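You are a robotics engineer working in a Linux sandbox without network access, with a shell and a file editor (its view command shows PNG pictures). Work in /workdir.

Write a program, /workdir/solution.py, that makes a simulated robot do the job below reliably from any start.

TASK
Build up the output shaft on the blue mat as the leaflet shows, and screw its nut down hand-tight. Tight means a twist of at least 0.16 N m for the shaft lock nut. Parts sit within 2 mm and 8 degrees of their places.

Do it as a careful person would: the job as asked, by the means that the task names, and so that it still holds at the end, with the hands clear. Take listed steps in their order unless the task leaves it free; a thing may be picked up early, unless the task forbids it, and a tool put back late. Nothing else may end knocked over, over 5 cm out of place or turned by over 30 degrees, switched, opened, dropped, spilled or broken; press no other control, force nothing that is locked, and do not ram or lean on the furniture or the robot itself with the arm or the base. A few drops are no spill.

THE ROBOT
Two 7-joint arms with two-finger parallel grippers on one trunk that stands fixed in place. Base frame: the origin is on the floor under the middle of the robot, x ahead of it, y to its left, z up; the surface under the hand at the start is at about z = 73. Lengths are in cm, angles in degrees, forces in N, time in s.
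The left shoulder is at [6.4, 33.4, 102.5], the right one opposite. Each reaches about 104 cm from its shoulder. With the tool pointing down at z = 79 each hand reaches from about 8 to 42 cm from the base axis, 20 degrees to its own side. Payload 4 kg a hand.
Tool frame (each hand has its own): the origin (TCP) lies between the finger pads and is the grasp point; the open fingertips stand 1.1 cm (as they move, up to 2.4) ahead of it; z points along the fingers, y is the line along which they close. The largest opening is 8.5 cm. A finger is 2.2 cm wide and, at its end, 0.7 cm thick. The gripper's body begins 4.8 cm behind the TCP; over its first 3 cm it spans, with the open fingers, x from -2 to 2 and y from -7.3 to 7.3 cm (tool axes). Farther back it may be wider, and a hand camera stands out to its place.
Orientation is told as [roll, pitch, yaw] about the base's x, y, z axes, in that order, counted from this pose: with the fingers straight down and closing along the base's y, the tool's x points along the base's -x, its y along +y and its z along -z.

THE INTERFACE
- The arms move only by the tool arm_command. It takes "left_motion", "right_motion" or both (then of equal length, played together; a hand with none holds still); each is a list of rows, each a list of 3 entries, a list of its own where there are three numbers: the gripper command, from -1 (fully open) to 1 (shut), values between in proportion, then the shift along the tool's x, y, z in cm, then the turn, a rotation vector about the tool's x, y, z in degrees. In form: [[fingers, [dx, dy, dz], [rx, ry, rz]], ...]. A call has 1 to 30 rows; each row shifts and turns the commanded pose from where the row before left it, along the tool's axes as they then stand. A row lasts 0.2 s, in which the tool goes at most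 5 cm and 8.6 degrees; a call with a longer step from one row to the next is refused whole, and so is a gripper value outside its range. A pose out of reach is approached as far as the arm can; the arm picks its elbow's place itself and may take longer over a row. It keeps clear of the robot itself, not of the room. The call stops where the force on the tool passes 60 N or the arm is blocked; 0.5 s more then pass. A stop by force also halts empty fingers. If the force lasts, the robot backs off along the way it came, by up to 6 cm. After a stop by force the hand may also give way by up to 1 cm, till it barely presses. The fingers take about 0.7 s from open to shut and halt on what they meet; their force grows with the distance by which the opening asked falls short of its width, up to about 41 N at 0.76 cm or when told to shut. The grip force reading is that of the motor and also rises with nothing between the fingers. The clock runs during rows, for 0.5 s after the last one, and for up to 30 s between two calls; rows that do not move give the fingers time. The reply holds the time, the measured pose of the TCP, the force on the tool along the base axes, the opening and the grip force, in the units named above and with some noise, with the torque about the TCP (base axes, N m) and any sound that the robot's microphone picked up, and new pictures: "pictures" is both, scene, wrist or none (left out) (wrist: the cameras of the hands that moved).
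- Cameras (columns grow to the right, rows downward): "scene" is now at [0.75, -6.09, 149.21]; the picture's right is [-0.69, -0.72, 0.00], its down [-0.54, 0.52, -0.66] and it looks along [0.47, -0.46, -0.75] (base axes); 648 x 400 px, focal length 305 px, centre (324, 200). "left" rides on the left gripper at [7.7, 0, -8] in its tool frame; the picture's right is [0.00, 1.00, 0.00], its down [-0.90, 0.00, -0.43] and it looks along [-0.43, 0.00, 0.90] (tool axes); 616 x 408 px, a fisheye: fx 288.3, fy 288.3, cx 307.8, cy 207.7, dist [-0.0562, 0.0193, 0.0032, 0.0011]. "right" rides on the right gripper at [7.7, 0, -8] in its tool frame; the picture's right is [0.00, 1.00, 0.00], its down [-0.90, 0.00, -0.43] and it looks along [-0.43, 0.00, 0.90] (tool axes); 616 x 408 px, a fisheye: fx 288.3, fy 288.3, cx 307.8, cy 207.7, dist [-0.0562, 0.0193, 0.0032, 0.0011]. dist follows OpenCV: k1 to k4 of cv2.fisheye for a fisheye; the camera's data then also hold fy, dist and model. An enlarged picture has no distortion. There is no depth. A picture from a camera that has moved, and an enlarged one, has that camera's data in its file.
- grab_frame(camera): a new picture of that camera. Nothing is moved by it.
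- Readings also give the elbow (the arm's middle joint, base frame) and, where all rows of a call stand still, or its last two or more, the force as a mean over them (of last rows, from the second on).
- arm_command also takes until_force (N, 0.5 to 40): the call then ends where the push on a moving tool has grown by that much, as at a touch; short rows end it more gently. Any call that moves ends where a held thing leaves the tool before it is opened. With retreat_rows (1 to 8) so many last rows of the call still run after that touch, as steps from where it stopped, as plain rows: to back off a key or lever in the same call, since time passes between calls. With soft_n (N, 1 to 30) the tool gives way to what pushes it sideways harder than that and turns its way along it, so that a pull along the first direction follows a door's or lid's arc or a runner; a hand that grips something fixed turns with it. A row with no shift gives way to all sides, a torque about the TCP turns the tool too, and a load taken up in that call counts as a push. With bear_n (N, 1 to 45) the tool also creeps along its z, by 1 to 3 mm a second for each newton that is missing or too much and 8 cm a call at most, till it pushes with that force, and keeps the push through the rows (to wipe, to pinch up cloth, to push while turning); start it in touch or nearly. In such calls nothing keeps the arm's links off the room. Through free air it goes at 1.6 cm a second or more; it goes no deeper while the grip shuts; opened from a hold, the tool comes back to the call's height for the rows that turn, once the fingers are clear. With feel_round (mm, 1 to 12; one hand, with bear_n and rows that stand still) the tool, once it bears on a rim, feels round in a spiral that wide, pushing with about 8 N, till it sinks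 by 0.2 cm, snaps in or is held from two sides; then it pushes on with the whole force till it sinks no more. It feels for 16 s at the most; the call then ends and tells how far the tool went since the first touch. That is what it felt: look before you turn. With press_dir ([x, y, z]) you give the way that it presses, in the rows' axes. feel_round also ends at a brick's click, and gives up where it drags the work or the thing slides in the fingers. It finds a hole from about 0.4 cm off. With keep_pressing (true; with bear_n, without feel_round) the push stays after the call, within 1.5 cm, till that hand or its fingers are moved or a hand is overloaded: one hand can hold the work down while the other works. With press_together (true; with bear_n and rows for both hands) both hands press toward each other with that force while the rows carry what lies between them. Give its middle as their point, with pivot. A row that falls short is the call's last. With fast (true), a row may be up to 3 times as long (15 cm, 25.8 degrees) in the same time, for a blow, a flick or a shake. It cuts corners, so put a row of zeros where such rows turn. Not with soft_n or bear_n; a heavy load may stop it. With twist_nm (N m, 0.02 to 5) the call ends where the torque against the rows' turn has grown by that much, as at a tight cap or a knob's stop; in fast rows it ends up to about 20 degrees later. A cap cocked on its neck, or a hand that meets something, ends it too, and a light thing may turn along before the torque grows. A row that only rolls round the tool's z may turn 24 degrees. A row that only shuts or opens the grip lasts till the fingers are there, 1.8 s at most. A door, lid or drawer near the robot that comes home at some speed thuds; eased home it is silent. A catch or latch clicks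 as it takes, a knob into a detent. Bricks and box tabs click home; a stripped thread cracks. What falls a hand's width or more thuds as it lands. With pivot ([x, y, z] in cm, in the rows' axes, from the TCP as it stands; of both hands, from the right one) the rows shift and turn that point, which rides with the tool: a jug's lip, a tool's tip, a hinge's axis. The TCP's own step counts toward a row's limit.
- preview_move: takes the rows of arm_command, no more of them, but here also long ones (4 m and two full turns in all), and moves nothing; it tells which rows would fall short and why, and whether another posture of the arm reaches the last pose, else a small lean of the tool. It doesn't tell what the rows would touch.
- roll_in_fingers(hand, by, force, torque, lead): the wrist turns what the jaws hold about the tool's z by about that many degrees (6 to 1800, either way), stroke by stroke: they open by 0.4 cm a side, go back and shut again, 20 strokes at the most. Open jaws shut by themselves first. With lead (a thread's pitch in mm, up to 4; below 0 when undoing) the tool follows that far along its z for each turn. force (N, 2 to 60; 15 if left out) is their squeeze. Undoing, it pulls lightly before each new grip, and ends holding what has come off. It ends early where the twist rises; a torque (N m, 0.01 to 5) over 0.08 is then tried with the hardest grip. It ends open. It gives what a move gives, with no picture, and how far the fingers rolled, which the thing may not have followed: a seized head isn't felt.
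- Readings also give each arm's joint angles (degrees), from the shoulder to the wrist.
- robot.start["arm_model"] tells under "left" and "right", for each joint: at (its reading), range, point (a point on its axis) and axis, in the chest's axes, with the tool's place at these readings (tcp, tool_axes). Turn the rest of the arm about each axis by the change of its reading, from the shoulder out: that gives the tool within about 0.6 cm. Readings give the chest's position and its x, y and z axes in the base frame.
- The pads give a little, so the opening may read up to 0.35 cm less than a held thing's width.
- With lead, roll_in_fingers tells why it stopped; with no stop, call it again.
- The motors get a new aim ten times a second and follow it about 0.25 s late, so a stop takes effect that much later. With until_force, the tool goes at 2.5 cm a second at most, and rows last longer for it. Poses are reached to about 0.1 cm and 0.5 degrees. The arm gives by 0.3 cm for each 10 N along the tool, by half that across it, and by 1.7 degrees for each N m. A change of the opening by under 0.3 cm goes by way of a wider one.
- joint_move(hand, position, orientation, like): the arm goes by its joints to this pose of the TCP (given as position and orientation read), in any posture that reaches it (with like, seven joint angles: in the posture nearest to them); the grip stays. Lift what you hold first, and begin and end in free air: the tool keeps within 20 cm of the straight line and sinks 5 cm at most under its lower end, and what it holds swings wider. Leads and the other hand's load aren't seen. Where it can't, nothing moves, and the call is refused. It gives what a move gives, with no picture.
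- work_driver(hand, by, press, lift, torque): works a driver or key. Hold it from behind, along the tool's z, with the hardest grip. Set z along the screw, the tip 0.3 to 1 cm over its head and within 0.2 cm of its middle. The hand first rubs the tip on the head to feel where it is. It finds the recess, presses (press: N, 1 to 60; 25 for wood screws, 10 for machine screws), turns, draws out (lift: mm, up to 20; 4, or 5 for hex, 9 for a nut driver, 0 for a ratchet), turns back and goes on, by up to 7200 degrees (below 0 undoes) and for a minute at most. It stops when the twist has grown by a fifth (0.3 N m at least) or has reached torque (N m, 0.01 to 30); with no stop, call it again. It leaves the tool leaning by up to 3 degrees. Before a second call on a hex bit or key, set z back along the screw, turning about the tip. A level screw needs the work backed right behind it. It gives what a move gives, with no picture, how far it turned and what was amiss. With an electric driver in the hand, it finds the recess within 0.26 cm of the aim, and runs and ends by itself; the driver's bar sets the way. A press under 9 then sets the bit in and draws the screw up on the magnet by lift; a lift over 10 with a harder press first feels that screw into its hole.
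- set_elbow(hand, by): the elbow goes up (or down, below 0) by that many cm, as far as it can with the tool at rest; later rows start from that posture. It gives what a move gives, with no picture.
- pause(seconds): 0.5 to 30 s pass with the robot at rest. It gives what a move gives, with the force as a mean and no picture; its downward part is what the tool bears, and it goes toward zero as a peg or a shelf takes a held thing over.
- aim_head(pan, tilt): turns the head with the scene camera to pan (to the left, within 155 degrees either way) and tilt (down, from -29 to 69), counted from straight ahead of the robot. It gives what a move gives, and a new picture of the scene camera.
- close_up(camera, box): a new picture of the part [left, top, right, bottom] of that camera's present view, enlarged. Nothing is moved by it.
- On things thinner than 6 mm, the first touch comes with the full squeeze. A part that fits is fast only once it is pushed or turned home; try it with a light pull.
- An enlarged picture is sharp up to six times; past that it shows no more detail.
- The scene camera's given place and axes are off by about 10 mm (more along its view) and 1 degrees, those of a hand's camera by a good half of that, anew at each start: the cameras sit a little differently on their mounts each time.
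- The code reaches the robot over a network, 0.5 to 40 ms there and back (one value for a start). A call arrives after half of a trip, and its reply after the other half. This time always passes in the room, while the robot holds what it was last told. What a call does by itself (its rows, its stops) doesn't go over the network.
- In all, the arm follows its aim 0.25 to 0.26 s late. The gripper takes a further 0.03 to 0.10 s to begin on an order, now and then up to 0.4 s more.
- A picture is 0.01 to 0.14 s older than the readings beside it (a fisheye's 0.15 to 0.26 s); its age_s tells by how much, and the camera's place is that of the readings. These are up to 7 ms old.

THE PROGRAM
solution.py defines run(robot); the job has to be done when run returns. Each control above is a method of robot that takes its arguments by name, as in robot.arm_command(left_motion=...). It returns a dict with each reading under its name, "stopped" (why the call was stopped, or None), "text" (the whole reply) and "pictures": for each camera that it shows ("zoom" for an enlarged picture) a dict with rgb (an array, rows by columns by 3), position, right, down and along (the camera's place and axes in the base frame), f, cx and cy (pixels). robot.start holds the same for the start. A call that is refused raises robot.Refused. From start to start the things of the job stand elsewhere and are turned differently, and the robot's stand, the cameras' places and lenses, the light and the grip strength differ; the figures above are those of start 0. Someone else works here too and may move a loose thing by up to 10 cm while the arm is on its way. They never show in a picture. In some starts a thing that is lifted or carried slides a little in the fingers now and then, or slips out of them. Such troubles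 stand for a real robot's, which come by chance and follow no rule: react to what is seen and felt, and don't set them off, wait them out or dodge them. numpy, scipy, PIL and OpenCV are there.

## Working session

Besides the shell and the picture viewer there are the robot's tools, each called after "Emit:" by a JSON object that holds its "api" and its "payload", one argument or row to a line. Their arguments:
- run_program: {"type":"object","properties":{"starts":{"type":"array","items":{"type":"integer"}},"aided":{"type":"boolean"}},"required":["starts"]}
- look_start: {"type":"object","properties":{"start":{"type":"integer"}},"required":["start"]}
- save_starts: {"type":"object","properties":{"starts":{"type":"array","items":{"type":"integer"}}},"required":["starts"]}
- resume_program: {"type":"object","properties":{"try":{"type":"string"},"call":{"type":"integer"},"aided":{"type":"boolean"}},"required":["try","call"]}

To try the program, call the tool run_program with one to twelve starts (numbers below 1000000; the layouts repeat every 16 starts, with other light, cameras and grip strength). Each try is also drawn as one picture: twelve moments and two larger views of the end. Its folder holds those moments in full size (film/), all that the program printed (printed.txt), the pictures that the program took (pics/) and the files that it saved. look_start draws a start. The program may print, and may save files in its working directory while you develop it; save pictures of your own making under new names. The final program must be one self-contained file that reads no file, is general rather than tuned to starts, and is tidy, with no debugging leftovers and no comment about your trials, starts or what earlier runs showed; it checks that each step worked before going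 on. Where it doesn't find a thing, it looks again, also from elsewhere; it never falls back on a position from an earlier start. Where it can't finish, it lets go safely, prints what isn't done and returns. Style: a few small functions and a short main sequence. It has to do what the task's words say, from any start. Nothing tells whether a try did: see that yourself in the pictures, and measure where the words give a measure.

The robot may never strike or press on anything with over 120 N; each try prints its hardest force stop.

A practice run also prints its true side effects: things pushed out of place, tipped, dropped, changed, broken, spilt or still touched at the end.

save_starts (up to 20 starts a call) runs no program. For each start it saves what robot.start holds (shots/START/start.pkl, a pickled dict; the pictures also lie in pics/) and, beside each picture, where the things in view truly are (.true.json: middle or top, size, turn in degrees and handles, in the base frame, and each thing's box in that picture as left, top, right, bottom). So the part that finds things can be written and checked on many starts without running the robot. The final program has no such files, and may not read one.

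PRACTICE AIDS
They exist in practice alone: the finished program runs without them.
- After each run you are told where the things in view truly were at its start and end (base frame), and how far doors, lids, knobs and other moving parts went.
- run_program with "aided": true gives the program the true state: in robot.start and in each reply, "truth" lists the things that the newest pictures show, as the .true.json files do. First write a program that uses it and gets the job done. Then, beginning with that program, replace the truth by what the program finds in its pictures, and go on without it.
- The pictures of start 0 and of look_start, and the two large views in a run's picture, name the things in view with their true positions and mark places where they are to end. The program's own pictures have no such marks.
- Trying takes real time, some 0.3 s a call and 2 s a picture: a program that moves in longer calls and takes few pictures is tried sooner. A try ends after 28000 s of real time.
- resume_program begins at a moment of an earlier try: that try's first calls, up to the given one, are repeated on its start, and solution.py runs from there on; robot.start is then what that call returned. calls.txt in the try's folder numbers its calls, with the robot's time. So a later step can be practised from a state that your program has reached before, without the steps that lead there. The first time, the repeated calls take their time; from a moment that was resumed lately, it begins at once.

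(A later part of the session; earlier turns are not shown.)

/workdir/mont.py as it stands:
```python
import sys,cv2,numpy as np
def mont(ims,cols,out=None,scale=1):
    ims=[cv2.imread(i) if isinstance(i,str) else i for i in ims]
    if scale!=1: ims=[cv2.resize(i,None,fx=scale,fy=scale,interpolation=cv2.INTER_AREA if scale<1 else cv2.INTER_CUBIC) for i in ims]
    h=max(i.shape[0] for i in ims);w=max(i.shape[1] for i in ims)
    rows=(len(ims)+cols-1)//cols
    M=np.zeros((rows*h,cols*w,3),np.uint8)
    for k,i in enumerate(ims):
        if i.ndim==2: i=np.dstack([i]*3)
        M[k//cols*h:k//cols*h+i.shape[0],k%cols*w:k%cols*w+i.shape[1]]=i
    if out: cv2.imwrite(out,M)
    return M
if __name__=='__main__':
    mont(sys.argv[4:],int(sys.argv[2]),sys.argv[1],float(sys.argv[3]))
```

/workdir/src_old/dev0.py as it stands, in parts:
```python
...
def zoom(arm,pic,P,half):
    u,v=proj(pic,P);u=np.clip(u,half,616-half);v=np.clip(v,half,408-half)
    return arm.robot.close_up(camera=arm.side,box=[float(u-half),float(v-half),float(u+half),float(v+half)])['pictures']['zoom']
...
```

View /workdir/m.png

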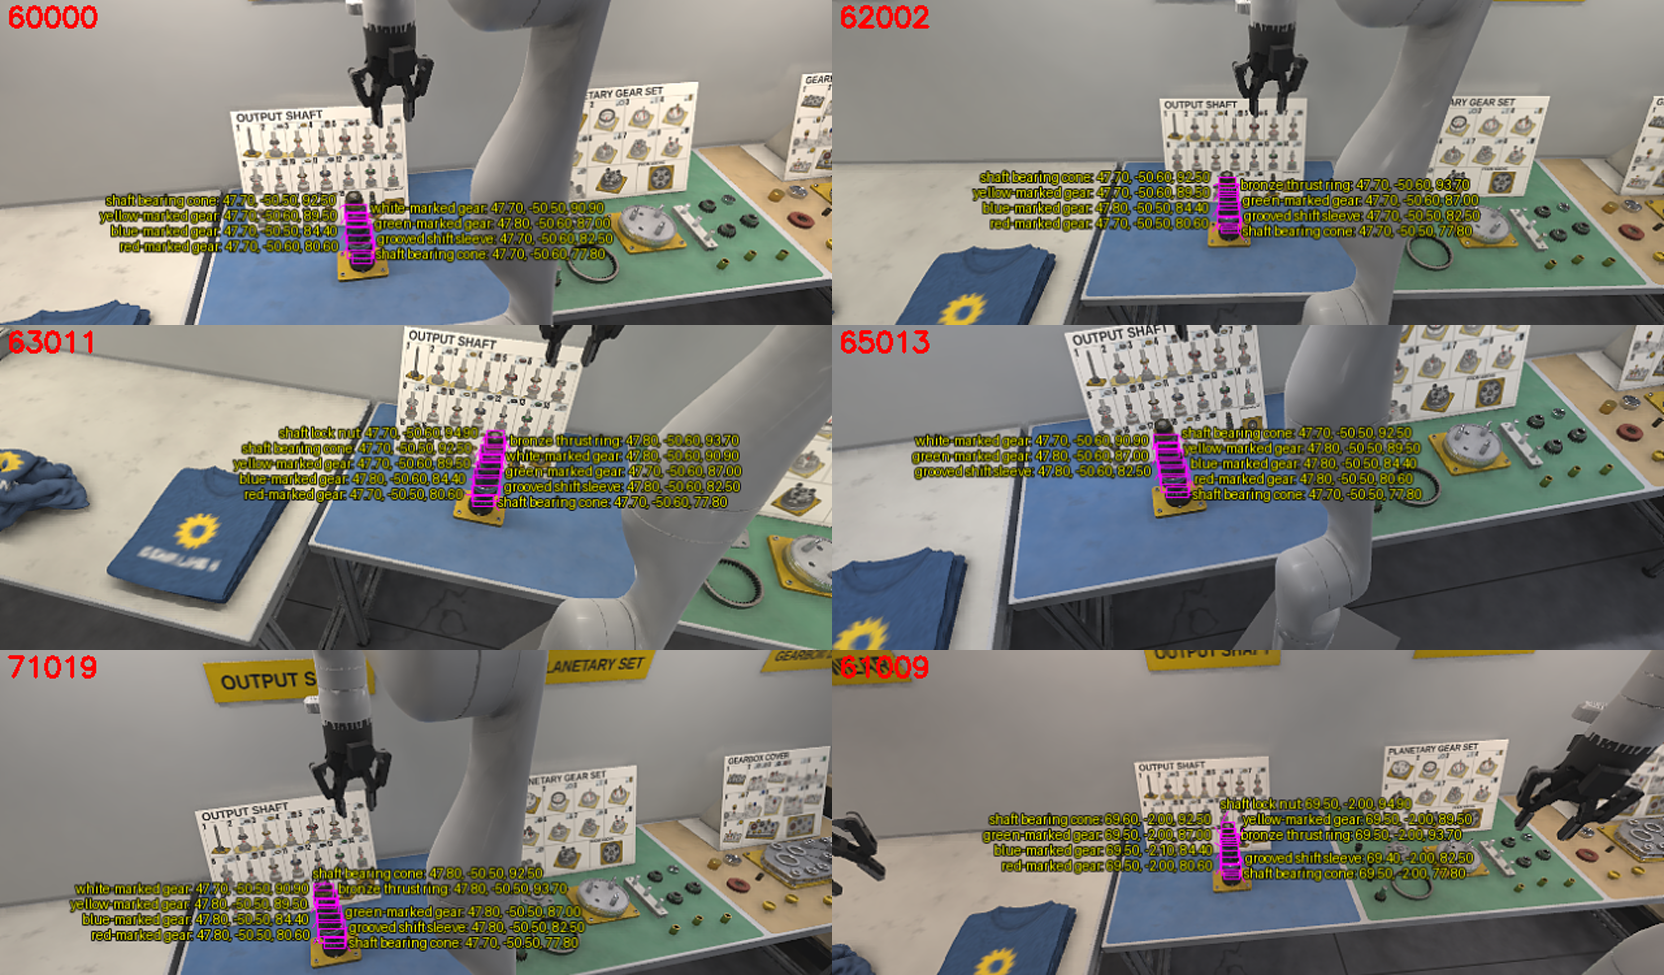

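View /workdir/v/m2.png

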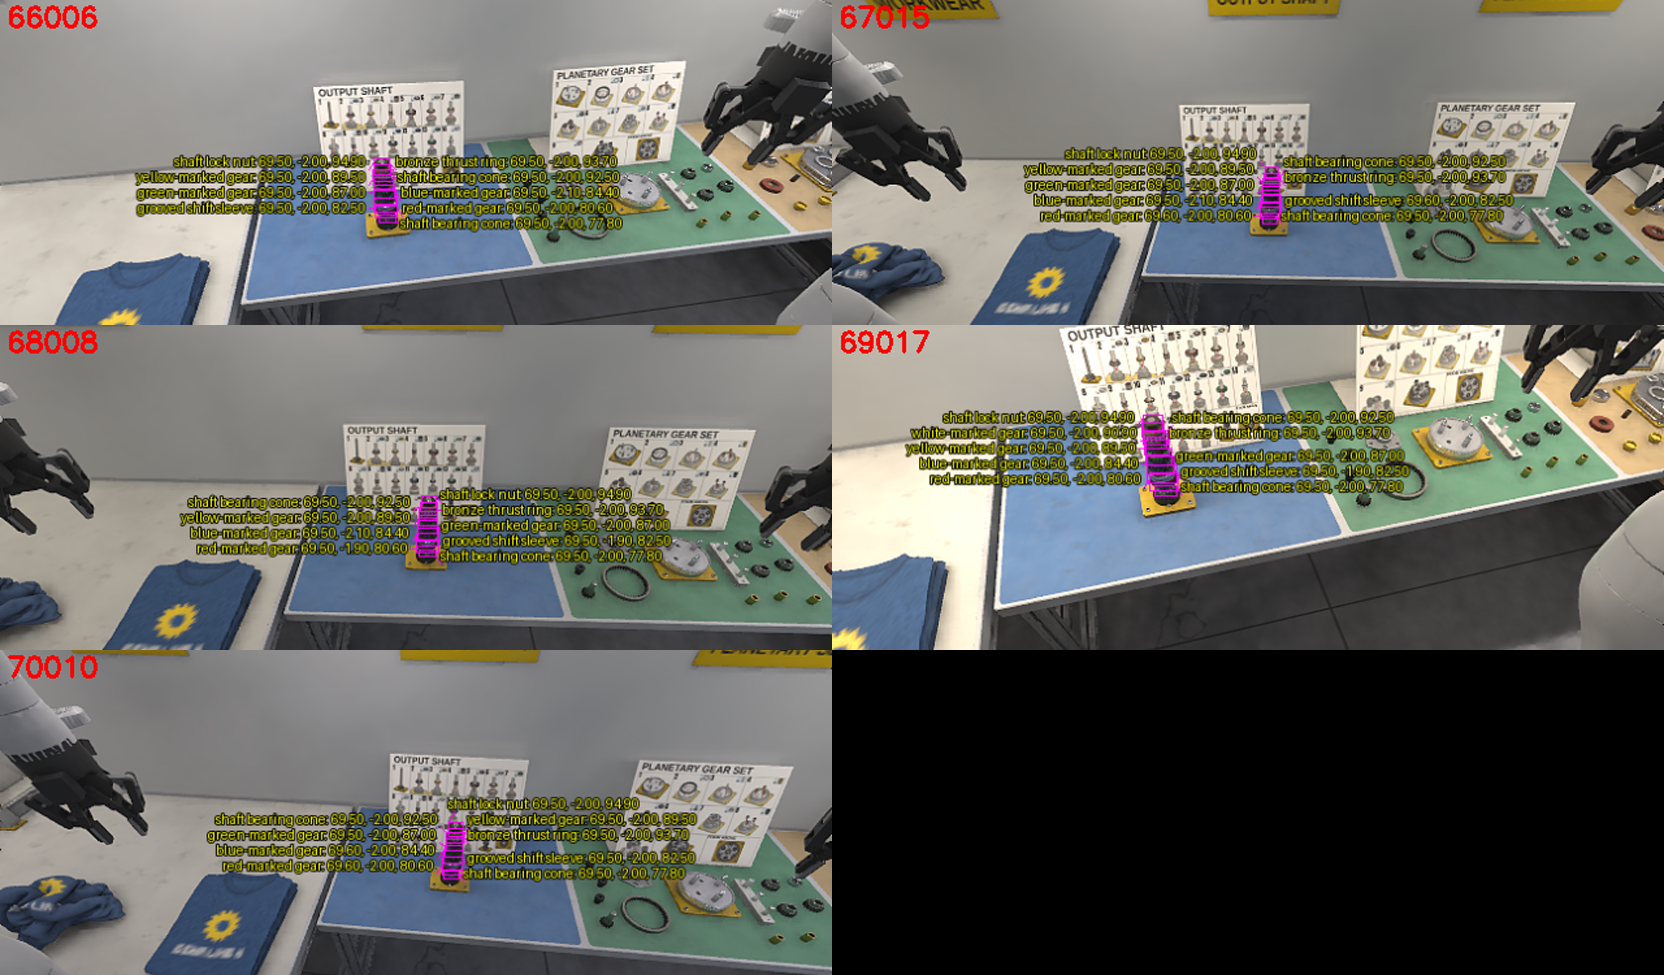

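```bash
cd /workdir && cat > probe.py <<'EOF'
import numpy as np
def run(robot):
    pic = robot.grab_frame(camera='scene')['pictures']['scene']
    d = np.array([47.7, -50.55, 95.0]) - pic['position']
    u, v = [c + pic['f'] * (d @ pic[a]) / (d @ pic['along']) for c, a in ((pic['cx'], 'right'), (pic['cy'], 'down'))]
    r = robot.close_up(camera='scene', box=[u - 30, v - 40, u + 30, v + 20])
    print([(t['name'], t['centre'], t.get('tilt')) for t in r['truth'] if 'nut' in t['name'] or 'bronze' in t['name'] or 'collar' in t['name']])
EOF
cp probe.py solution.py; for s in 60000 62002 65013 71019; do tail -1 runs/044_start$s/calls.txt; done
```

```text
605 1056.1 s joint_move
638 1093.5 s joint_move
582 1004.9 s joint_move
615 1068.5 s joint_move
```

Emit:
{"api": "resume_program", "payload": {
  "try": "044_start65013",
  "call": 582,
  "aided": true
}}

```text
start 65013: the program ran to its end; ended at 1005 s after 2 calls; force stops 0; side effects: none; picture: runs/045_start65013/film.png
truly, at the start (base frame, cm): shaft bearing cone middle [64.1, -35.4, 73.8], turned 175.0 degrees; bronze thrust ring middle [22.9, -72.0, 73.4], turned -151.0 degrees; needle cage middle [62.5, -19.2, 74.1], turned 7.0 degrees; red-marked gear middle [54.6, -41.1, 74.1], turned 153.0 degrees; brass synchro ring middle [24.8, -58.7, 73.4], turned -22.0 degrees; dark synchro hub middle [55.6, -25.5, 73.8], turned -179.0 degrees; grooved shift sleeve middle [37.6, -58.1, 73.8], turned 113.0 degrees; needle cage middle [36.7, -72.4, 74.1], turned -136.0 degrees; brass synchro ring middle [74.1, -37.5, 73.4], turned 154.0 degrees; blue-marked gear middle [35.2, -47.2, 74.1], turned -7.0 degrees; wide black distance ring middle [67.8, -41.0, 73.4], turned 51.0 degrees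; green-marked gear middle [30.5, -66.5, 73.7], turned -40.0 degrees; bright distance collar middle [33.3, -82.7, 73.5], turned 124.0 degrees; yellow-marked gear middle [47.5, -31.3, 73.7], turned -15.0 degrees; white-marked gear middle [66.9, -26.3, 73.7], turned 37.0 degrees; shaft bearing cone middle [44.7, -65.1, 73.8], turned 107.0 degrees
truly, at the end (base frame, cm): shaft bearing cone middle [47.7, -50.5, 77.8], turned 130.0 degrees; bronze thrust ring middle [47.8, -50.5, 79.1], turned -106.0 degrees; needle cage middle [47.8, -50.5, 80.6], turned -83.0 degrees; red-marked gear middle [47.8, -50.5, 80.6], turned 143.0 degrees; brass synchro ring middle [47.7, -50.5, 83.7], turned -27.0 degrees; dark synchro hub middle [47.7, -50.5, 82.5], turned 165.0 degrees; grooved shift sleeve middle [47.8, -50.6, 82.5], turned 123.0 degrees; needle cage middle [47.8, -50.5, 84.4], turned -112.0 degrees; brass synchro ring middle [47.8, -50.5, 81.3], turned 109.0 degrees; blue-marked gear middle [47.8, -50.5, 84.4], turned -28.0 degrees; wide black distance ring middle [47.8, -50.5, 85.9], turned -33.0 degrees; green-marked gear middle [47.8, -50.6, 87.0], turned -15.0 degrees; bright distance collar middle [47.8, -50.5, 88.3], turned 109.0 degrees; yellow-marked gear middle [47.8, -50.5, 89.5], turned -15.0 degrees; white-marked gear middle [47.7, -50.6, 90.9], turned -15.0 degrees; shaft bearing cone middle [47.7, -50.5, 92.5], turned 157.0 degrees
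[('bronze thrust ring', [47.8, -50.5, 79.1], 0), ('bright distance collar', [47.8, -50.5, 88.3], 0)]
```

Emit:
{"api": "resume_program", "payload": {
  "try": "044_start71019",
  "call": 615,
  "aided": true
}}

```text
start 71019: the program ran to its end; ended at 1069 s after 2 calls; force stops 0; side effects: none; picture: runs/046_start71019/film.png
truly, at the start (base frame, cm): shaft bearing cone middle [50.6, -31.3, 73.8], turned 152.0 degrees; bronze thrust ring middle [23.6, -68.6, 73.4], turned -106.0 degrees; needle cage middle [63.7, -20.3, 74.1], turned 29.0 degrees; red-marked gear middle [56.2, -41.1, 74.1], turned 151.0 degrees; brass synchro ring middle [25.5, -54.4, 73.4], turned -32.0 degrees; dark synchro hub middle [54.4, -23.2, 73.8], turned 155.0 degrees; grooved shift sleeve middle [38.2, -57.6, 73.8], turned 115.0 degrees; needle cage middle [37.3, -70.4, 74.1], turned -165.0 degrees; brass synchro ring middle [72.9, -35.5, 73.4], turned 161.0 degrees; blue-marked gear middle [36.0, -45.8, 74.1], turned 3.0 degrees; wide black distance ring middle [65.9, -39.3, 73.4], turned 40.0 degrees; green-marked gear middle [29.6, -63.9, 73.7], turned -34.0 degrees; bright distance collar middle [30.4, -73.0, 73.5], turned 167.0 degrees; yellow-marked gear middle [41.5, -36.8, 73.7], turned -53.0 degrees; white-marked gear middle [61.2, -32.5, 73.7], turned 28.0 degrees; shaft bearing cone middle [43.4, -66.5, 73.8], turned 115.0 degrees
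truly, at the end (base frame, cm): shaft bearing cone middle [47.7, -50.5, 77.8], turned 137.0 degrees; bronze thrust ring middle [47.8, -50.5, 93.7], turned -36.0 degrees; needle cage middle [47.8, -50.5, 80.6], turned -51.0 degrees; red-marked gear middle [47.8, -50.5, 80.6], turned 136.0 degrees; brass synchro ring middle [47.8, -50.5, 83.7], turned -47.0 degrees; dark synchro hub middle [47.8, -50.5, 82.5], turned 105.0 degrees; grooved shift sleeve middle [47.8, -50.5, 82.5], turned 125.0 degrees; needle cage middle [47.7, -50.5, 84.4], turned -150.0 degrees; brass synchro ring middle [47.8, -50.5, 81.3], turned 117.0 degrees; blue-marked gear middle [47.8, -50.5, 84.4], turned -22.0 degrees; wide black distance ring middle [47.7, -50.6, 85.9], turned 41.0 degrees; green-marked gear middle [47.8, -50.5, 87.0], turned -15.0 degrees; bright distance collar middle [47.7, -50.5, 88.3], turned -138.0 degrees; yellow-marked gear middle [47.8, -50.5, 89.5], turned -15.0 degrees; white-marked gear middle [47.7, -50.5, 90.9], turned -14.0 degrees; shaft bearing cone middle [47.8, -50.5, 92.5], turned 164.0 degrees
[('bronze thrust ring', [47.8, -50.5, 93.7], 0), ('bright distance collar', [47.7, -50.5, 88.3], 0)]
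```

Emit:
{"api": "resume_program", "payload": {
  "try": "044_start62002",
  "call": 638,
  "aided": true
}}

```text
start 62002: the program ran to its end; ended at 1094 s after 2 calls; force stops 0; side effects: none; picture: runs/047_start62002/film.png
truly, at the start (base frame, cm): shaft bearing cone middle [58.6, -39.8, 73.8], turned -161.0 degrees; bronze thrust ring middle [25.8, -74.0, 73.4], turned -146.0 degrees; needle cage middle [60.5, -19.1, 74.1], turned 40.0 degrees; red-marked gear middle [39.7, -41.2, 74.1], turned 168.0 degrees; brass synchro ring middle [22.5, -57.9, 73.4], turned 10.0 degrees; dark synchro hub middle [52.0, -25.1, 73.8], turned 163.0 degrees; grooved shift sleeve middle [37.3, -57.9, 73.8], turned 118.0 degrees; needle cage middle [36.4, -72.7, 74.1], turned -171.0 degrees; brass synchro ring middle [70.6, -34.7, 73.4], turned -148.0 degrees; blue-marked gear middle [31.1, -50.0, 74.1], turned 14.0 degrees; wide black distance ring middle [66.5, -43.1, 73.4], turned 39.0 degrees; green-marked gear middle [30.2, -64.6, 73.7], turned -25.0 degrees; bright distance collar middle [33.3, -81.2, 73.5], turned 158.0 degrees; yellow-marked gear middle [46.4, -30.1, 73.7], turned -44.0 degrees; white-marked gear middle [62.7, -30.5, 73.7], turned 39.0 degrees; shaft bearing cone middle [44.9, -64.4, 73.8], turned 119.0 degrees
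truly, at the end (base frame, cm): shaft bearing cone middle [47.7, -50.5, 77.8], turned 174.0 degrees; bronze thrust ring middle [47.7, -50.6, 93.7], turned -81.0 degrees; needle cage middle [47.7, -50.5, 80.6], turned -6.0 degrees; red-marked gear middle [47.7, -50.5, 80.6], turned -178.0 degrees; brass synchro ring middle [47.8, -50.6, 83.7], turned 24.0 degrees; dark synchro hub middle [47.7, -50.5, 82.5], turned 165.0 degrees; grooved shift sleeve middle [47.7, -50.5, 82.5], turned 118.0 degrees; needle cage middle [47.8, -50.5, 84.4], turned -157.0 degrees; brass synchro ring middle [47.7, -50.6, 81.3], turned 156.0 degrees; blue-marked gear middle [47.8, -50.5, 84.4], turned -7.0 degrees; wide black distance ring middle [47.7, -50.5, 85.9], turned 15.0 degrees; green-marked gear middle [47.7, -50.6, 87.0], turned -15.0 degrees; bright distance collar middle [47.7, -50.5, 88.3], turned 145.0 degrees; yellow-marked gear middle [47.7, -50.6, 89.5], turned -74.0 degrees; white-marked gear middle [47.7, -50.6, 90.9], turned -13.0 degrees; shaft bearing cone middle [47.7, -50.6, 92.5], turned 170.0 degrees
[('bronze thrust ring', [47.7, -50.6, 93.7], 0), ('bright distance collar', [47.7, -50.5, 88.3], 0)]
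```

Emit:
{"api": "resume_program", "payload": {
  "try": "044_start60000",
  "call": 605,
  "aided": true
}}

```text
start 60000: the program ran to its end; ended at 1060 s after 2 calls; force stops 0; side effects: none; picture: runs/048_start60000/film.png
truly, at the start (base frame, cm): shaft bearing cone middle [61.8, -34.3, 73.8], turned 142.0 degrees; bronze thrust ring middle [28.0, -70.6, 73.4], turned -176.0 degrees; needle cage middle [60.3, -19.9, 74.1], turned 5.0 degrees; red-marked gear middle [53.6, -39.3, 74.1], turned 154.0 degrees; brass synchro ring middle [25.9, -59.8, 73.4], turned -11.0 degrees; dark synchro hub middle [53.4, -25.3, 73.8], turned 171.0 degrees; grooved shift sleeve middle [36.8, -57.5, 73.8], turned 128.0 degrees; needle cage middle [40.3, -74.4, 74.1], turned -164.0 degrees; brass synchro ring middle [72.4, -32.8, 73.4], turned -133.0 degrees; blue-marked gear middle [36.1, -44.7, 74.1], turned 10.0 degrees; wide black distance ring middle [66.8, -40.1, 73.4], turned 47.0 degrees; green-marked gear middle [29.2, -50.3, 73.7], turned -45.0 degrees; bright distance collar middle [34.2, -65.8, 73.5], turned 123.0 degrees; yellow-marked gear middle [44.9, -33.8, 73.7], turned -40.0 degrees; white-marked gear middle [65.9, -25.8, 73.7], turned 36.0 degrees; shaft bearing cone middle [42.8, -65.4, 73.8], turned 77.0 degrees
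truly, at the end (base frame, cm): shaft bearing cone middle [47.8, -50.6, 77.8], turned 98.0 degrees; bronze thrust ring middle [47.7, -50.6, 79.1], turned -130.0 degrees; needle cage middle [47.7, -50.5, 80.6], turned -35.0 degrees; red-marked gear middle [47.7, -50.6, 80.6], turned 139.0 degrees; brass synchro ring middle [47.7, -50.7, 83.7], turned -11.0 degrees; dark synchro hub middle [47.7, -50.6, 82.5], turned 165.0 degrees; grooved shift sleeve middle [47.7, -50.6, 82.5], turned 133.0 degrees; needle cage middle [47.7, -50.6, 84.4], turned -133.0 degrees; brass synchro ring middle [47.7, -50.6, 81.3], turned 151.0 degrees; blue-marked gear middle [47.7, -50.6, 84.4], turned -12.0 degrees; wide black distance ring middle [47.7, -50.5, 85.9], turned 17.0 degrees; green-marked gear middle [47.7, -50.5, 87.0], turned -15.0 degrees; bright distance collar middle [47.7, -50.6, 88.3], turned 133.0 degrees; yellow-marked gear middle [47.7, -50.6, 89.5], turned -76.0 degrees; white-marked gear middle [47.8, -50.5, 90.9], turned -15.0 degrees; shaft bearing cone middle [47.7, -50.5, 92.5], turned 127.0 degrees
[('bronze thrust ring', [47.7, -50.6, 79.1], 0), ('bright distance collar', [47.7, -50.6, 88.3], 0)]
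```

```bash
cd /workdir && cp final_v2.py solution.py && md5sum solution.py && python3 - <<'EOF'
import cv2, glob, json, numpy as np
from mont import mont
ims=[]
for r in ('045_start65013','046_start71019','047_start62002','048_start60000'):
    p=sorted(glob.glob(f'runs/{r}/pics/*zoom.png'))[-1]; im=cv2.imread(p); print(p, im.shape)
    im=cv2.resize(im,(480,480),interpolation=cv2.INTER_CUBIC); cv2.putText(im,r[9:],(5,20),0,0.7,(0,0,255),2); ims.append(im)
mont(ims,4,'m.png')
EOF
```

```text
f2a1eb145155fcfc5b1632636e1aa68a  solution.py
runs/045_start65013/pics/639_zoom.png (400, 648, 3)
runs/046_start71019/pics/672_zoom.png (400, 648, 3)
runs/047_start62002/pics/697_zoom.png (400, 648, 3)
runs/048_start60000/pics/662_zoom.png (400, 648, 3)
```

View /workdir/m.png

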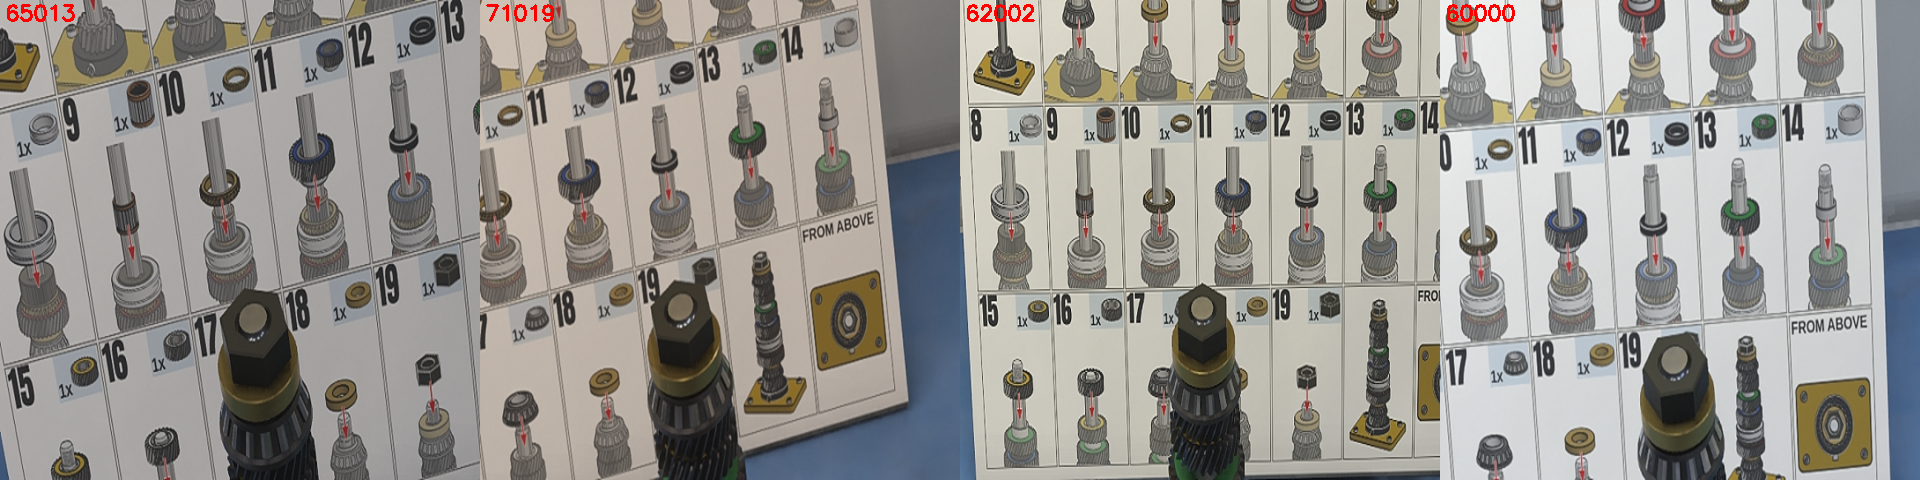

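Emit:
{"api": "run_program", "payload": {
  "starts": [72012,73021,74014,75023]
}}

```text
start 72012: the program ran to its end; ended at 1203 s after 674 calls; force stops 0; side effects: none; picture: runs/049_start72012/film.png
truly, at the start (base frame, cm): shaft bearing cone middle [63.7, -35.9, 73.8], turned -179.0 degrees; bronze thrust ring middle [23.5, -75.3, 73.4], turned -158.0 degrees; needle cage middle [62.6, -19.5, 74.1], turned 36.0 degrees; red-marked gear middle [54.2, -40.5, 74.1], turned 150.0 degrees; brass synchro ring middle [22.2, -57.7, 73.4], turned -23.0 degrees; dark synchro hub middle [56.8, -26.8, 73.8], turned -161.0 degrees; grooved shift sleeve middle [36.4, -60.7, 73.8], turned 125.0 degrees; needle cage middle [44.5, -67.5, 74.1], turned -167.0 degrees; brass synchro ring middle [80.0, -41.6, 73.4], turned -155.0 degrees; blue-marked gear middle [32.3, -50.2, 74.1], turned -15.0 degrees; wide black distance ring middle [72.0, -46.6, 73.4], turned 53.0 degrees; green-marked gear middle [29.4, -65.2, 73.7], turned -29.0 degrees; bright distance collar middle [37.9, -73.1, 73.5], turned 164.0 degrees; yellow-marked gear middle [47.5, -30.4, 73.7], turned -38.0 degrees; white-marked gear middle [65.9, -25.2, 73.7], turned 38.0 degrees; shaft bearing cone middle [50.1, -61.4, 73.8], turned 78.0 degrees
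truly, at the end (base frame, cm): shaft bearing cone middle [47.7, -50.5, 77.8], turned 145.0 degrees; bronze thrust ring middle [47.7, -50.5, 79.1], turned -114.0 degrees; needle cage middle [47.8, -50.5, 80.6], turned -53.0 degrees; red-marked gear middle [47.8, -50.5, 80.6], turned 140.0 degrees; brass synchro ring middle [47.7, -50.6, 83.7], turned -34.0 degrees; dark synchro hub middle [47.8, -50.5, 82.5], turned 164.0 degrees; grooved shift sleeve middle [47.8, -50.5, 82.5], turned 149.0 degrees; needle cage middle [47.7, -50.6, 84.4], turned -148.0 degrees; brass synchro ring middle [47.8, -50.5, 81.3], turned 145.0 degrees; blue-marked gear middle [47.8, -50.6, 84.4], turned -36.0 degrees; wide black distance ring middle [47.8, -50.6, 85.9], turned -32.0 degrees; green-marked gear middle [47.8, -50.6, 87.0], turned -15.0 degrees; bright distance collar middle [47.8, -50.6, 88.3], turned -177.0 degrees; yellow-marked gear middle [47.8, -50.5, 89.5], turned -74.0 degrees; white-marked gear middle [47.7, -50.5, 90.9], turned -15.0 degrees; shaft bearing cone middle [47.8, -50.5, 92.5], turned 89.0 degrees
the right arm fell short of its aim (stopped in row 3 (right hand): the held thing left the tool; the commanded pose is now the measured one)
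the right arm fell short of its aim (stopped in row 1 (right hand): the held thing left the tool; the commanded pose is now the measured one)
the lock nut seems to stop short of its seat
The nut is down and holds against 0.60 N m.
The shaft is built up.

start 73021: the program ran to its end; ended at 1067 s after 618 calls; force stops 0; side effects: none; picture: runs/049_start73021/film.png
truly, at the start (base frame, cm): shaft bearing cone middle [55.9, -28.9, 73.8], turned -162.0 degrees; bronze thrust ring middle [20.1, -71.7, 73.4], turned -122.0 degrees; needle cage middle [62.0, -21.9, 74.1], turned 14.0 degrees; red-marked gear middle [41.0, -40.0, 74.1], turned 116.0 degrees; brass synchro ring middle [24.3, -54.9, 73.4], turned -10.0 degrees; dark synchro hub middle [53.1, -39.0, 73.8], turned 140.0 degrees; grooved shift sleeve middle [36.0, -57.9, 73.8], turned 120.0 degrees; needle cage middle [37.9, -72.2, 74.1], turned -138.0 degrees; brass synchro ring middle [77.8, -42.6, 73.4], turned 173.0 degrees; blue-marked gear middle [32.2, -48.5, 74.1], turned 15.0 degrees; wide black distance ring middle [60.8, -38.6, 73.4], turned 48.0 degrees; green-marked gear middle [30.0, -64.6, 73.7], turned -52.0 degrees; bright distance collar middle [29.0, -77.7, 73.5], turned 180.0 degrees; yellow-marked gear middle [46.0, -33.5, 73.7], turned -32.0 degrees; white-marked gear middle [68.9, -29.6, 73.7], turned 49.0 degrees; shaft bearing cone middle [42.7, -63.5, 73.8], turned 86.0 degrees
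truly, at the end (base frame, cm): shaft bearing cone middle [47.7, -50.6, 77.8], turned 167.0 degrees; bronze thrust ring middle [47.7, -50.6, 93.7], turned -59.0 degrees; needle cage middle [47.7, -50.5, 80.6], turned -30.0 degrees; red-marked gear middle [47.7, -50.5, 80.6], turned 113.0 degrees; brass synchro ring middle [47.7, -50.6, 83.7], turned -28.0 degrees; dark synchro hub middle [47.7, -50.5, 82.5], turned 166.0 degrees; grooved shift sleeve middle [47.7, -50.5, 82.5], turned 129.0 degrees; needle cage middle [47.7, -50.6, 84.4], turned -119.0 degrees; brass synchro ring middle [47.7, -50.5, 81.3], turned 113.0 degrees; blue-marked gear middle [47.7, -50.6, 84.4], turned -11.0 degrees; wide black distance ring middle [47.8, -50.5, 85.9], turned 23.0 degrees; green-marked gear middle [47.8, -50.6, 87.0], turned -16.0 degrees; yellow-marked gear middle [47.7, -50.5, 89.5], turned -14.0 degrees; white-marked gear middle [47.8, -50.5, 90.9], turned -14.0 degrees; shaft bearing cone middle [47.7, -50.6, 92.5], turned 136.0 degrees; bronze thrust ring middle [47.7, -50.5, 79.1], turned -6.0 degrees
the right arm fell short of its aim (stopped in row 18 (right hand): the held thing left the tool; the commanded pose is now the measured one)
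the bronze thrust ring seems to stop short of its seat
The nut is down and holds against 0.35 N m.
The shaft is built up.

start 74014: the program ran to its end; ended at 1049 s after 599 calls; force stops 0; side effects: none; picture: runs/049_start74014/film.png
truly, at the start (base frame, cm): shaft bearing cone middle [62.7, -34.4, 73.8], turned 164.0 degrees; bronze thrust ring middle [26.2, -72.2, 73.4], turned -144.0 degrees; needle cage middle [55.9, -19.4, 74.1], turned 13.0 degrees; red-marked gear middle [43.1, -39.2, 74.1], turned 143.0 degrees; brass synchro ring middle [26.1, -52.6, 73.4], turned 2.0 degrees; dark synchro hub middle [55.9, -40.2, 73.8], turned 148.0 degrees; grooved shift sleeve middle [38.0, -58.1, 73.8], turned 108.0 degrees; needle cage middle [33.1, -70.7, 74.1], turned -118.0 degrees; brass synchro ring middle [74.7, -34.9, 73.4], turned -147.0 degrees; blue-marked gear middle [34.3, -47.5, 74.1], turned -21.0 degrees; wide black distance ring middle [68.9, -37.9, 73.4], turned 45.0 degrees; green-marked gear middle [29.8, -63.8, 73.7], turned -41.0 degrees; bright distance collar middle [42.0, -81.1, 73.5], turned 118.0 degrees; yellow-marked gear middle [48.5, -29.1, 73.7], turned -63.0 degrees; white-marked gear middle [66.3, -27.8, 73.7], turned 26.0 degrees; shaft bearing cone middle [44.2, -64.1, 73.8], turned 94.0 degrees
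truly, at the end (base frame, cm): shaft bearing cone middle [47.7, -50.5, 77.8], turned 79.0 degrees; bronze thrust ring middle [47.8, -50.6, 79.1], turned -99.0 degrees; needle cage middle [47.7, -50.5, 80.6], turned -17.0 degrees; red-marked gear middle [47.7, -50.5, 80.6], turned 148.0 degrees; brass synchro ring middle [47.7, -50.5, 81.3], turned 2.0 degrees; dark synchro hub middle [47.7, -50.5, 82.5], turned 106.0 degrees; grooved shift sleeve middle [47.7, -50.6, 82.5], turned 108.0 degrees; needle cage middle [47.7, -50.5, 84.4], turned -94.0 degrees; brass synchro ring middle [47.7, -50.5, 83.7], turned 118.0 degrees; blue-marked gear middle [47.7, -50.5, 84.4], turned -5.0 degrees; wide black distance ring middle [47.8, -50.5, 85.9], turned 6.0 degrees; green-marked gear middle [47.7, -50.6, 87.0], turned -16.0 degrees; bright distance collar middle [47.7, -50.5, 88.3], turned 153.0 degrees; yellow-marked gear middle [47.8, -50.5, 89.5], turned -75.0 degrees; white-marked gear middle [47.7, -50.5, 90.9], turned -15.0 degrees; shaft bearing cone middle [47.7, -50.6, 92.5], turned 144.0 degrees
the lock nut sits badly in the fingers
The nut is down and holds against 0.59 N m.
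The shaft is built up.

start 75023: the program ran to its end; ended at 1154 s after 707 calls; force stops 0; side effects: os cage a on the floor; picture: runs/049_start75023/film.png
truly, at the start (base frame, cm): shaft bearing cone middle [63.0, -36.2, 73.8], turned -177.0 degrees; bronze thrust ring middle [21.3, -73.3, 73.4], turned -153.0 degrees; needle cage middle [60.3, -30.0, 74.1], turned 40.0 degrees; red-marked gear middle [57.3, -41.6, 74.1], turned 140.0 degrees; brass synchro ring middle [25.0, -56.8, 73.4], turned -11.0 degrees; dark synchro hub middle [52.8, -27.6, 73.8], turned 136.0 degrees; grooved shift sleeve middle [34.2, -50.3, 73.8], turned 118.0 degrees; needle cage middle [40.2, -70.2, 74.1], turned -133.0 degrees; brass synchro ring middle [78.6, -36.3, 73.4], turned -172.0 degrees; blue-marked gear middle [39.4, -42.1, 74.1], turned 24.0 degrees; wide black distance ring middle [70.0, -39.7, 73.4], turned 34.0 degrees; green-marked gear middle [30.3, -63.2, 73.7], turned -52.0 degrees; bright distance collar middle [29.4, -74.6, 73.5], turned 159.0 degrees; yellow-marked gear middle [44.8, -33.3, 73.7], turned -75.0 degrees; white-marked gear middle [67.9, -30.0, 73.7], turned 39.0 degrees; shaft bearing cone middle [40.1, -61.2, 73.8], turned 81.0 degrees
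truly, at the end (base frame, cm): shaft bearing cone middle [63.0, -36.2, 73.8], turned -177.0 degrees; bronze thrust ring middle [21.3, -73.3, 73.4], turned -153.0 degrees; needle cage middle [68.1, 82.0, 1.4], turned 172.0 degrees; red-marked gear middle [47.8, -50.5, 80.6], turned 130.0 degrees; brass synchro ring middle [25.0, -56.8, 73.4], turned -11.0 degrees; dark synchro hub middle [47.7, -50.5, 82.5], turned 105.0 degrees; grooved shift sleeve middle [47.8, -50.5, 82.5], turned 118.0 degrees; needle cage middle [47.8, -50.5, 80.6], turned -113.0 degrees; blue-marked gear middle [39.4, -42.1, 74.1], turned 24.0 degrees; wide black distance ring middle [70.0, -39.7, 73.4], turned 34.0 degrees; green-marked gear middle [30.3, -63.2, 73.7], turned -52.0 degrees; bright distance collar middle [29.4, -74.6, 73.5], turned 159.0 degrees; yellow-marked gear middle [44.8, -33.3, 73.7], turned -75.0 degrees; white-marked gear middle [67.9, -30.0, 73.7], turned 39.0 degrees; shaft bearing cone middle [47.8, -50.5, 77.8], turned 91.0 degrees; bronze thrust ring middle [47.8, -50.5, 79.1], turned -39.0 degrees
the right arm fell short of its aim (stopped in row 17 (right hand): the held thing left the tool; the commanded pose is now the measured one)
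the needle cage is nowhere on the mat
the needle cage is nowhere on the mat
the needle cage is nowhere on the mat
the needle cage is nowhere on the mat
the needle cage is nowhere on the mat
the needle cage is nowhere on the mat
the needle cage is nowhere on the mat
the needle cage is nowhere on the mat
Not done: needle cage, brass synchro ring, blue-marked gear, black distance ring, green-marked gear, bright distance collar, yellow-marked gear, white-marked gear, bearing cone, bronze thrust ring, lock nut
```

```bash
cd /workdir && md5sum solution.py final_v2.py runs/044_start60000/solution.py runs/049_start75023/solution.py && for r in runs/044_* runs/049_*; do echo -n "${r#runs/0??_start}:$(grep -c 'left the tool' $r/printed.txt) "; done; echo; grep -h 'holds against' runs/044_*/printed.txt runs/049_*/printed.txt | awk '{print $8}' | sort | tr '\n' ' '; echo; grep -nE 'truth|open\(|pickle|json|import ' solution.py; python3 - <<'EOF'
import cv2
from mont import mont
ims=[]
for s in (72012,73021,74014,75023):
    im=cv2.imread(f'runs/049_start{s}/film.png')[600:1000,0:640].copy()
    cv2.putText(im,str(s),(5,20),0,0.7,(0,0,255),2); ims.append(im)
mont(ims,2,'m.png',1.15)
import glob
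ims=[]
for s in (72012,73021,74014):
    im=cv2.imread(sorted(glob.glob(f'runs/049_start{s}/film/*.png'))[-1]); ims.append(im)
print([i.shape for i in ims])
EOF
```

```text
f2a1eb145155fcfc5b1632636e1aa68a  solution.py
f2a1eb145155fcfc5b1632636e1aa68a  final_v2.py
f2a1eb145155fcfc5b1632636e1aa68a  runs/044_start60000/solution.py
f2a1eb145155fcfc5b1632636e1aa68a  runs/049_start75023/solution.py
60000:0 61009:0 62002:2 63011:2 64004:3 65013:0 66006:0 67015:3 68008:0 69017:0 70010:0 71019:0 72012:2 73021:1 74014:0 75023:1 
0.35 0.36 0.37 0.41 0.41 0.41 0.42 0.42 0.46 0.47 0.52 0.58 0.59 0.60 
2:from itertools import product
3:from typing import NamedTuple
5:import cv2
6:import numpy as np
7:from scipy.optimize import least_squares, linear_sum_assignment
8:from scipy.spatial.transform import Rotation
[(400, 640, 3), (400, 640, 3), (400, 640, 3)]
```

View /workdir/m.png

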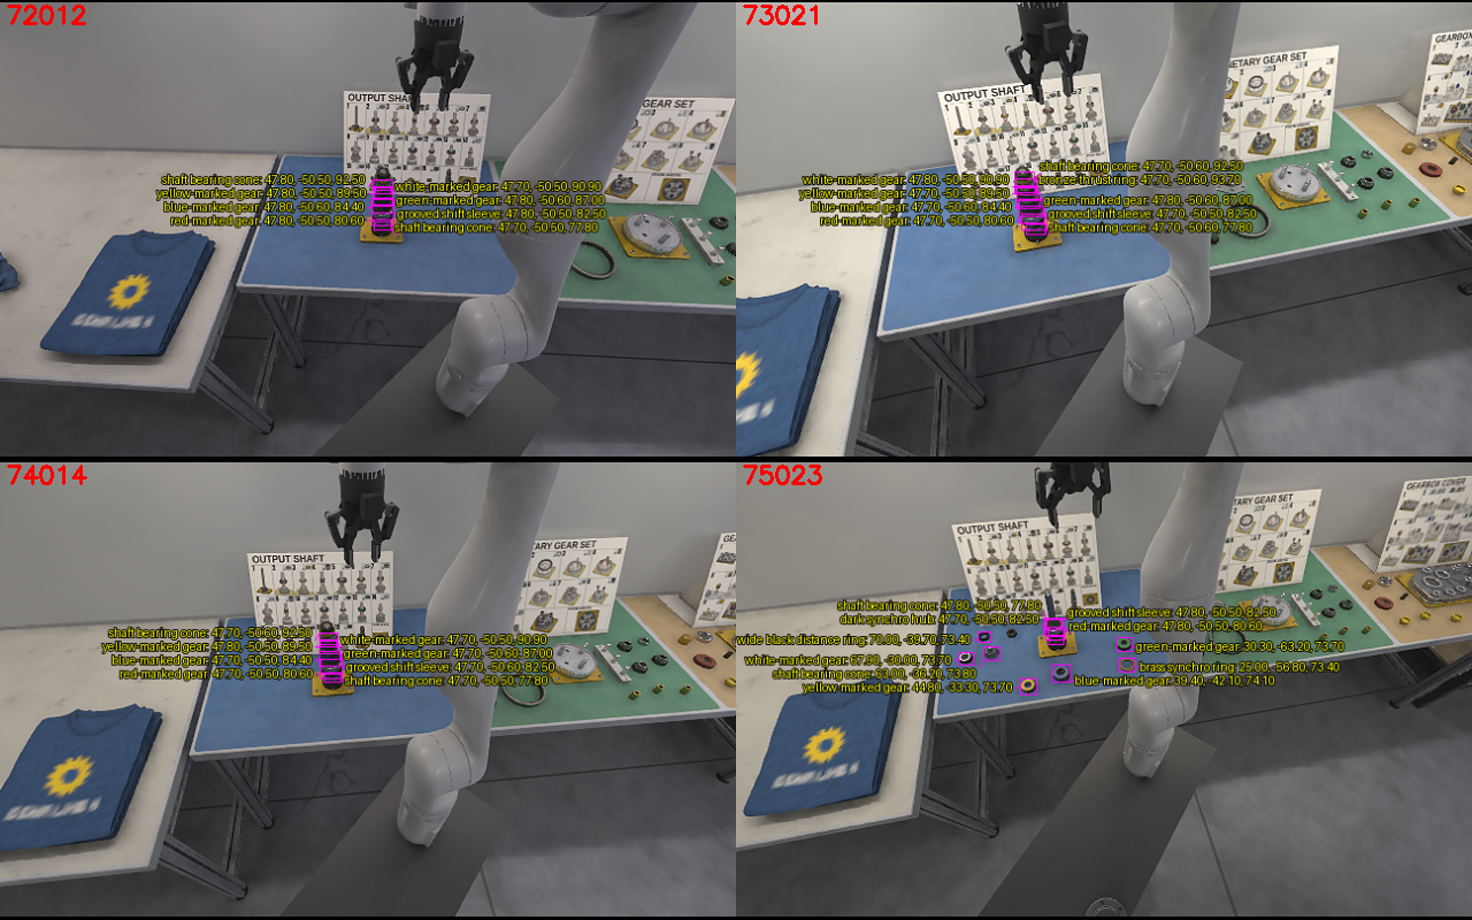

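```bash
cd /workdir && cp probe.py solution.py; for s in 72012 73021 74014; do tail -1 runs/049_start$s/calls.txt; done
```

```text
673 1203.0 s joint_move
618 1067.3 s joint_move
599 1049.4 s joint_move
```

Emit:
{"api": "resume_program", "payload": {
  "try": "049_start72012",
  "call": 673,
  "aided": true
}}

```text
start 72012: the program ran to its end; ended at 1205 s after 2 calls; force stops 0; side effects: none; picture: runs/050_start72012/film.png
truly, at the start (base frame, cm): shaft bearing cone middle [63.7, -35.9, 73.8], turned -179.0 degrees; bronze thrust ring middle [23.5, -75.3, 73.4], turned -158.0 degrees; needle cage middle [62.6, -19.5, 74.1], turned 36.0 degrees; red-marked gear middle [54.2, -40.5, 74.1], turned 150.0 degrees; brass synchro ring middle [22.2, -57.7, 73.4], turned -23.0 degrees; dark synchro hub middle [56.8, -26.8, 73.8], turned -161.0 degrees; grooved shift sleeve middle [36.4, -60.7, 73.8], turned 125.0 degrees; needle cage middle [44.5, -67.5, 74.1], turned -167.0 degrees; brass synchro ring middle [80.0, -41.6, 73.4], turned -155.0 degrees; blue-marked gear middle [32.3, -50.2, 74.1], turned -15.0 degrees; wide black distance ring middle [72.0, -46.6, 73.4], turned 53.0 degrees; green-marked gear middle [29.4, -65.2, 73.7], turned -29.0 degrees; bright distance collar middle [37.9, -73.1, 73.5], turned 164.0 degrees; yellow-marked gear middle [47.5, -30.4, 73.7], turned -38.0 degrees; white-marked gear middle [65.9, -25.2, 73.7], turned 38.0 degrees; shaft bearing cone middle [50.1, -61.4, 73.8], turned 78.0 degrees
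truly, at the end (base frame, cm): shaft bearing cone middle [47.7, -50.5, 77.8], turned 145.0 degrees; bronze thrust ring middle [47.7, -50.5, 79.1], turned -114.0 degrees; needle cage middle [47.8, -50.5, 80.6], turned -53.0 degrees; red-marked gear middle [47.8, -50.5, 80.6], turned 140.0 degrees; brass synchro ring middle [47.7, -50.6, 83.7], turned -34.0 degrees; dark synchro hub middle [47.8, -50.5, 82.5], turned 164.0 degrees; grooved shift sleeve middle [47.8, -50.5, 82.5], turned 149.0 degrees; needle cage middle [47.7, -50.6, 84.4], turned -148.0 degrees; brass synchro ring middle [47.8, -50.5, 81.3], turned 145.0 degrees; blue-marked gear middle [47.8, -50.6, 84.4], turned -36.0 degrees; wide black distance ring middle [47.8, -50.6, 85.9], turned -32.0 degrees; green-marked gear middle [47.8, -50.6, 87.0], turned -15.0 degrees; bright distance collar middle [47.8, -50.6, 88.3], turned -177.0 degrees; yellow-marked gear middle [47.8, -50.5, 89.5], turned -74.0 degrees; white-marked gear middle [47.7, -50.5, 90.9], turned -15.0 degrees; shaft bearing cone middle [47.8, -50.5, 92.5], turned 89.0 degrees
[('bronze thrust ring', [47.7, -50.5, 79.1], 0), ('bright distance collar', [47.8, -50.6, 88.3], 0)]
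```

Emit:
{"api": "resume_program", "payload": {
  "try": "049_start73021",
  "call": 618,
  "aided": true
}}

```text
start 73021: the program ran to its end; ended at 1067 s after 2 calls; force stops 0; side effects: none; picture: runs/051_start73021/film.png
truly, at the start (base frame, cm): shaft bearing cone middle [55.9, -28.9, 73.8], turned -162.0 degrees; bronze thrust ring middle [20.1, -71.7, 73.4], turned -122.0 degrees; needle cage middle [62.0, -21.9, 74.1], turned 14.0 degrees; red-marked gear middle [41.0, -40.0, 74.1], turned 116.0 degrees; brass synchro ring middle [24.3, -54.9, 73.4], turned -10.0 degrees; dark synchro hub middle [53.1, -39.0, 73.8], turned 140.0 degrees; grooved shift sleeve middle [36.0, -57.9, 73.8], turned 120.0 degrees; needle cage middle [37.9, -72.2, 74.1], turned -138.0 degrees; brass synchro ring middle [77.8, -42.6, 73.4], turned 173.0 degrees; blue-marked gear middle [32.2, -48.5, 74.1], turned 15.0 degrees; wide black distance ring middle [60.8, -38.6, 73.4], turned 48.0 degrees; green-marked gear middle [30.0, -64.6, 73.7], turned -52.0 degrees; bright distance collar middle [29.0, -77.7, 73.5], turned 180.0 degrees; yellow-marked gear middle [46.0, -33.5, 73.7], turned -32.0 degrees; white-marked gear middle [68.9, -29.6, 73.7], turned 49.0 degrees; shaft bearing cone middle [42.7, -63.5, 73.8], turned 86.0 degrees
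truly, at the end (base frame, cm): shaft bearing cone middle [47.7, -50.6, 77.8], turned 167.0 degrees; bronze thrust ring middle [47.7, -50.6, 93.7], turned -59.0 degrees; needle cage middle [47.7, -50.5, 80.6], turned -30.0 degrees; red-marked gear middle [47.7, -50.5, 80.6], turned 113.0 degrees; brass synchro ring middle [47.7, -50.6, 83.7], turned -28.0 degrees; dark synchro hub middle [47.7, -50.5, 82.5], turned 166.0 degrees; grooved shift sleeve middle [47.7, -50.5, 82.5], turned 129.0 degrees; needle cage middle [47.7, -50.6, 84.4], turned -119.0 degrees; brass synchro ring middle [47.7, -50.5, 81.3], turned 113.0 degrees; blue-marked gear middle [47.7, -50.6, 84.4], turned -11.0 degrees; wide black distance ring middle [47.8, -50.5, 85.9], turned 23.0 degrees; green-marked gear middle [47.8, -50.6, 87.0], turned -16.0 degrees; yellow-marked gear middle [47.7, -50.5, 89.5], turned -14.0 degrees; white-marked gear middle [47.8, -50.5, 90.9], turned -14.0 degrees; shaft bearing cone middle [47.7, -50.6, 92.5], turned 136.0 degrees; bronze thrust ring middle [47.7, -50.5, 79.1], turned -6.0 degrees
[('bronze thrust ring', [47.7, -50.6, 93.7], 0), ('bright distance collar', [47.8, -50.5, 88.3], 0)]
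```

Emit:
{"api": "resume_program", "payload": {
  "try": "049_start74014",
  "call": 599,
  "aided": true
}}

```text
start 74014: the program ran to its end; ended at 1049 s after 2 calls; force stops 0; side effects: none; picture: runs/052_start74014/film.png
truly, at the start (base frame, cm): shaft bearing cone middle [62.7, -34.4, 73.8], turned 164.0 degrees; bronze thrust ring middle [26.2, -72.2, 73.4], turned -144.0 degrees; needle cage middle [55.9, -19.4, 74.1], turned 13.0 degrees; red-marked gear middle [43.1, -39.2, 74.1], turned 143.0 degrees; brass synchro ring middle [26.1, -52.6, 73.4], turned 2.0 degrees; dark synchro hub middle [55.9, -40.2, 73.8], turned 148.0 degrees; grooved shift sleeve middle [38.0, -58.1, 73.8], turned 108.0 degrees; needle cage middle [33.1, -70.7, 74.1], turned -118.0 degrees; brass synchro ring middle [74.7, -34.9, 73.4], turned -147.0 degrees; blue-marked gear middle [34.3, -47.5, 74.1], turned -21.0 degrees; wide black distance ring middle [68.9, -37.9, 73.4], turned 45.0 degrees; green-marked gear middle [29.8, -63.8, 73.7], turned -41.0 degrees; bright distance collar middle [42.0, -81.1, 73.5], turned 118.0 degrees; yellow-marked gear middle [48.5, -29.1, 73.7], turned -63.0 degrees; white-marked gear middle [66.3, -27.8, 73.7], turned 26.0 degrees; shaft bearing cone middle [44.2, -64.1, 73.8], turned 94.0 degrees
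truly, at the end (base frame, cm): shaft bearing cone middle [47.7, -50.5, 77.8], turned 79.0 degrees; bronze thrust ring middle [47.8, -50.6, 79.1], turned -99.0 degrees; needle cage middle [47.7, -50.5, 80.6], turned -17.0 degrees; red-marked gear middle [47.7, -50.5, 80.6], turned 148.0 degrees; brass synchro ring middle [47.7, -50.5, 81.3], turned 2.0 degrees; dark synchro hub middle [47.7, -50.5, 82.5], turned 106.0 degrees; grooved shift sleeve middle [47.7, -50.6, 82.5], turned 108.0 degrees; needle cage middle [47.7, -50.5, 84.4], turned -94.0 degrees; brass synchro ring middle [47.7, -50.5, 83.7], turned 118.0 degrees; blue-marked gear middle [47.7, -50.5, 84.4], turned -5.0 degrees; wide black distance ring middle [47.8, -50.5, 85.9], turned 6.0 degrees; green-marked gear middle [47.7, -50.6, 87.0], turned -16.0 degrees; bright distance collar middle [47.7, -50.5, 88.3], turned 153.0 degrees; yellow-marked gear middle [47.8, -50.5, 89.5], turned -75.0 degrees; white-marked gear middle [47.7, -50.5, 90.9], turned -15.0 degrees; shaft bearing cone middle [47.7, -50.6, 92.5], turned 144.0 degrees
[('bronze thrust ring', [47.8, -50.6, 79.1], 0), ('bright distance collar', [47.7, -50.5, 88.3], 0)]
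```

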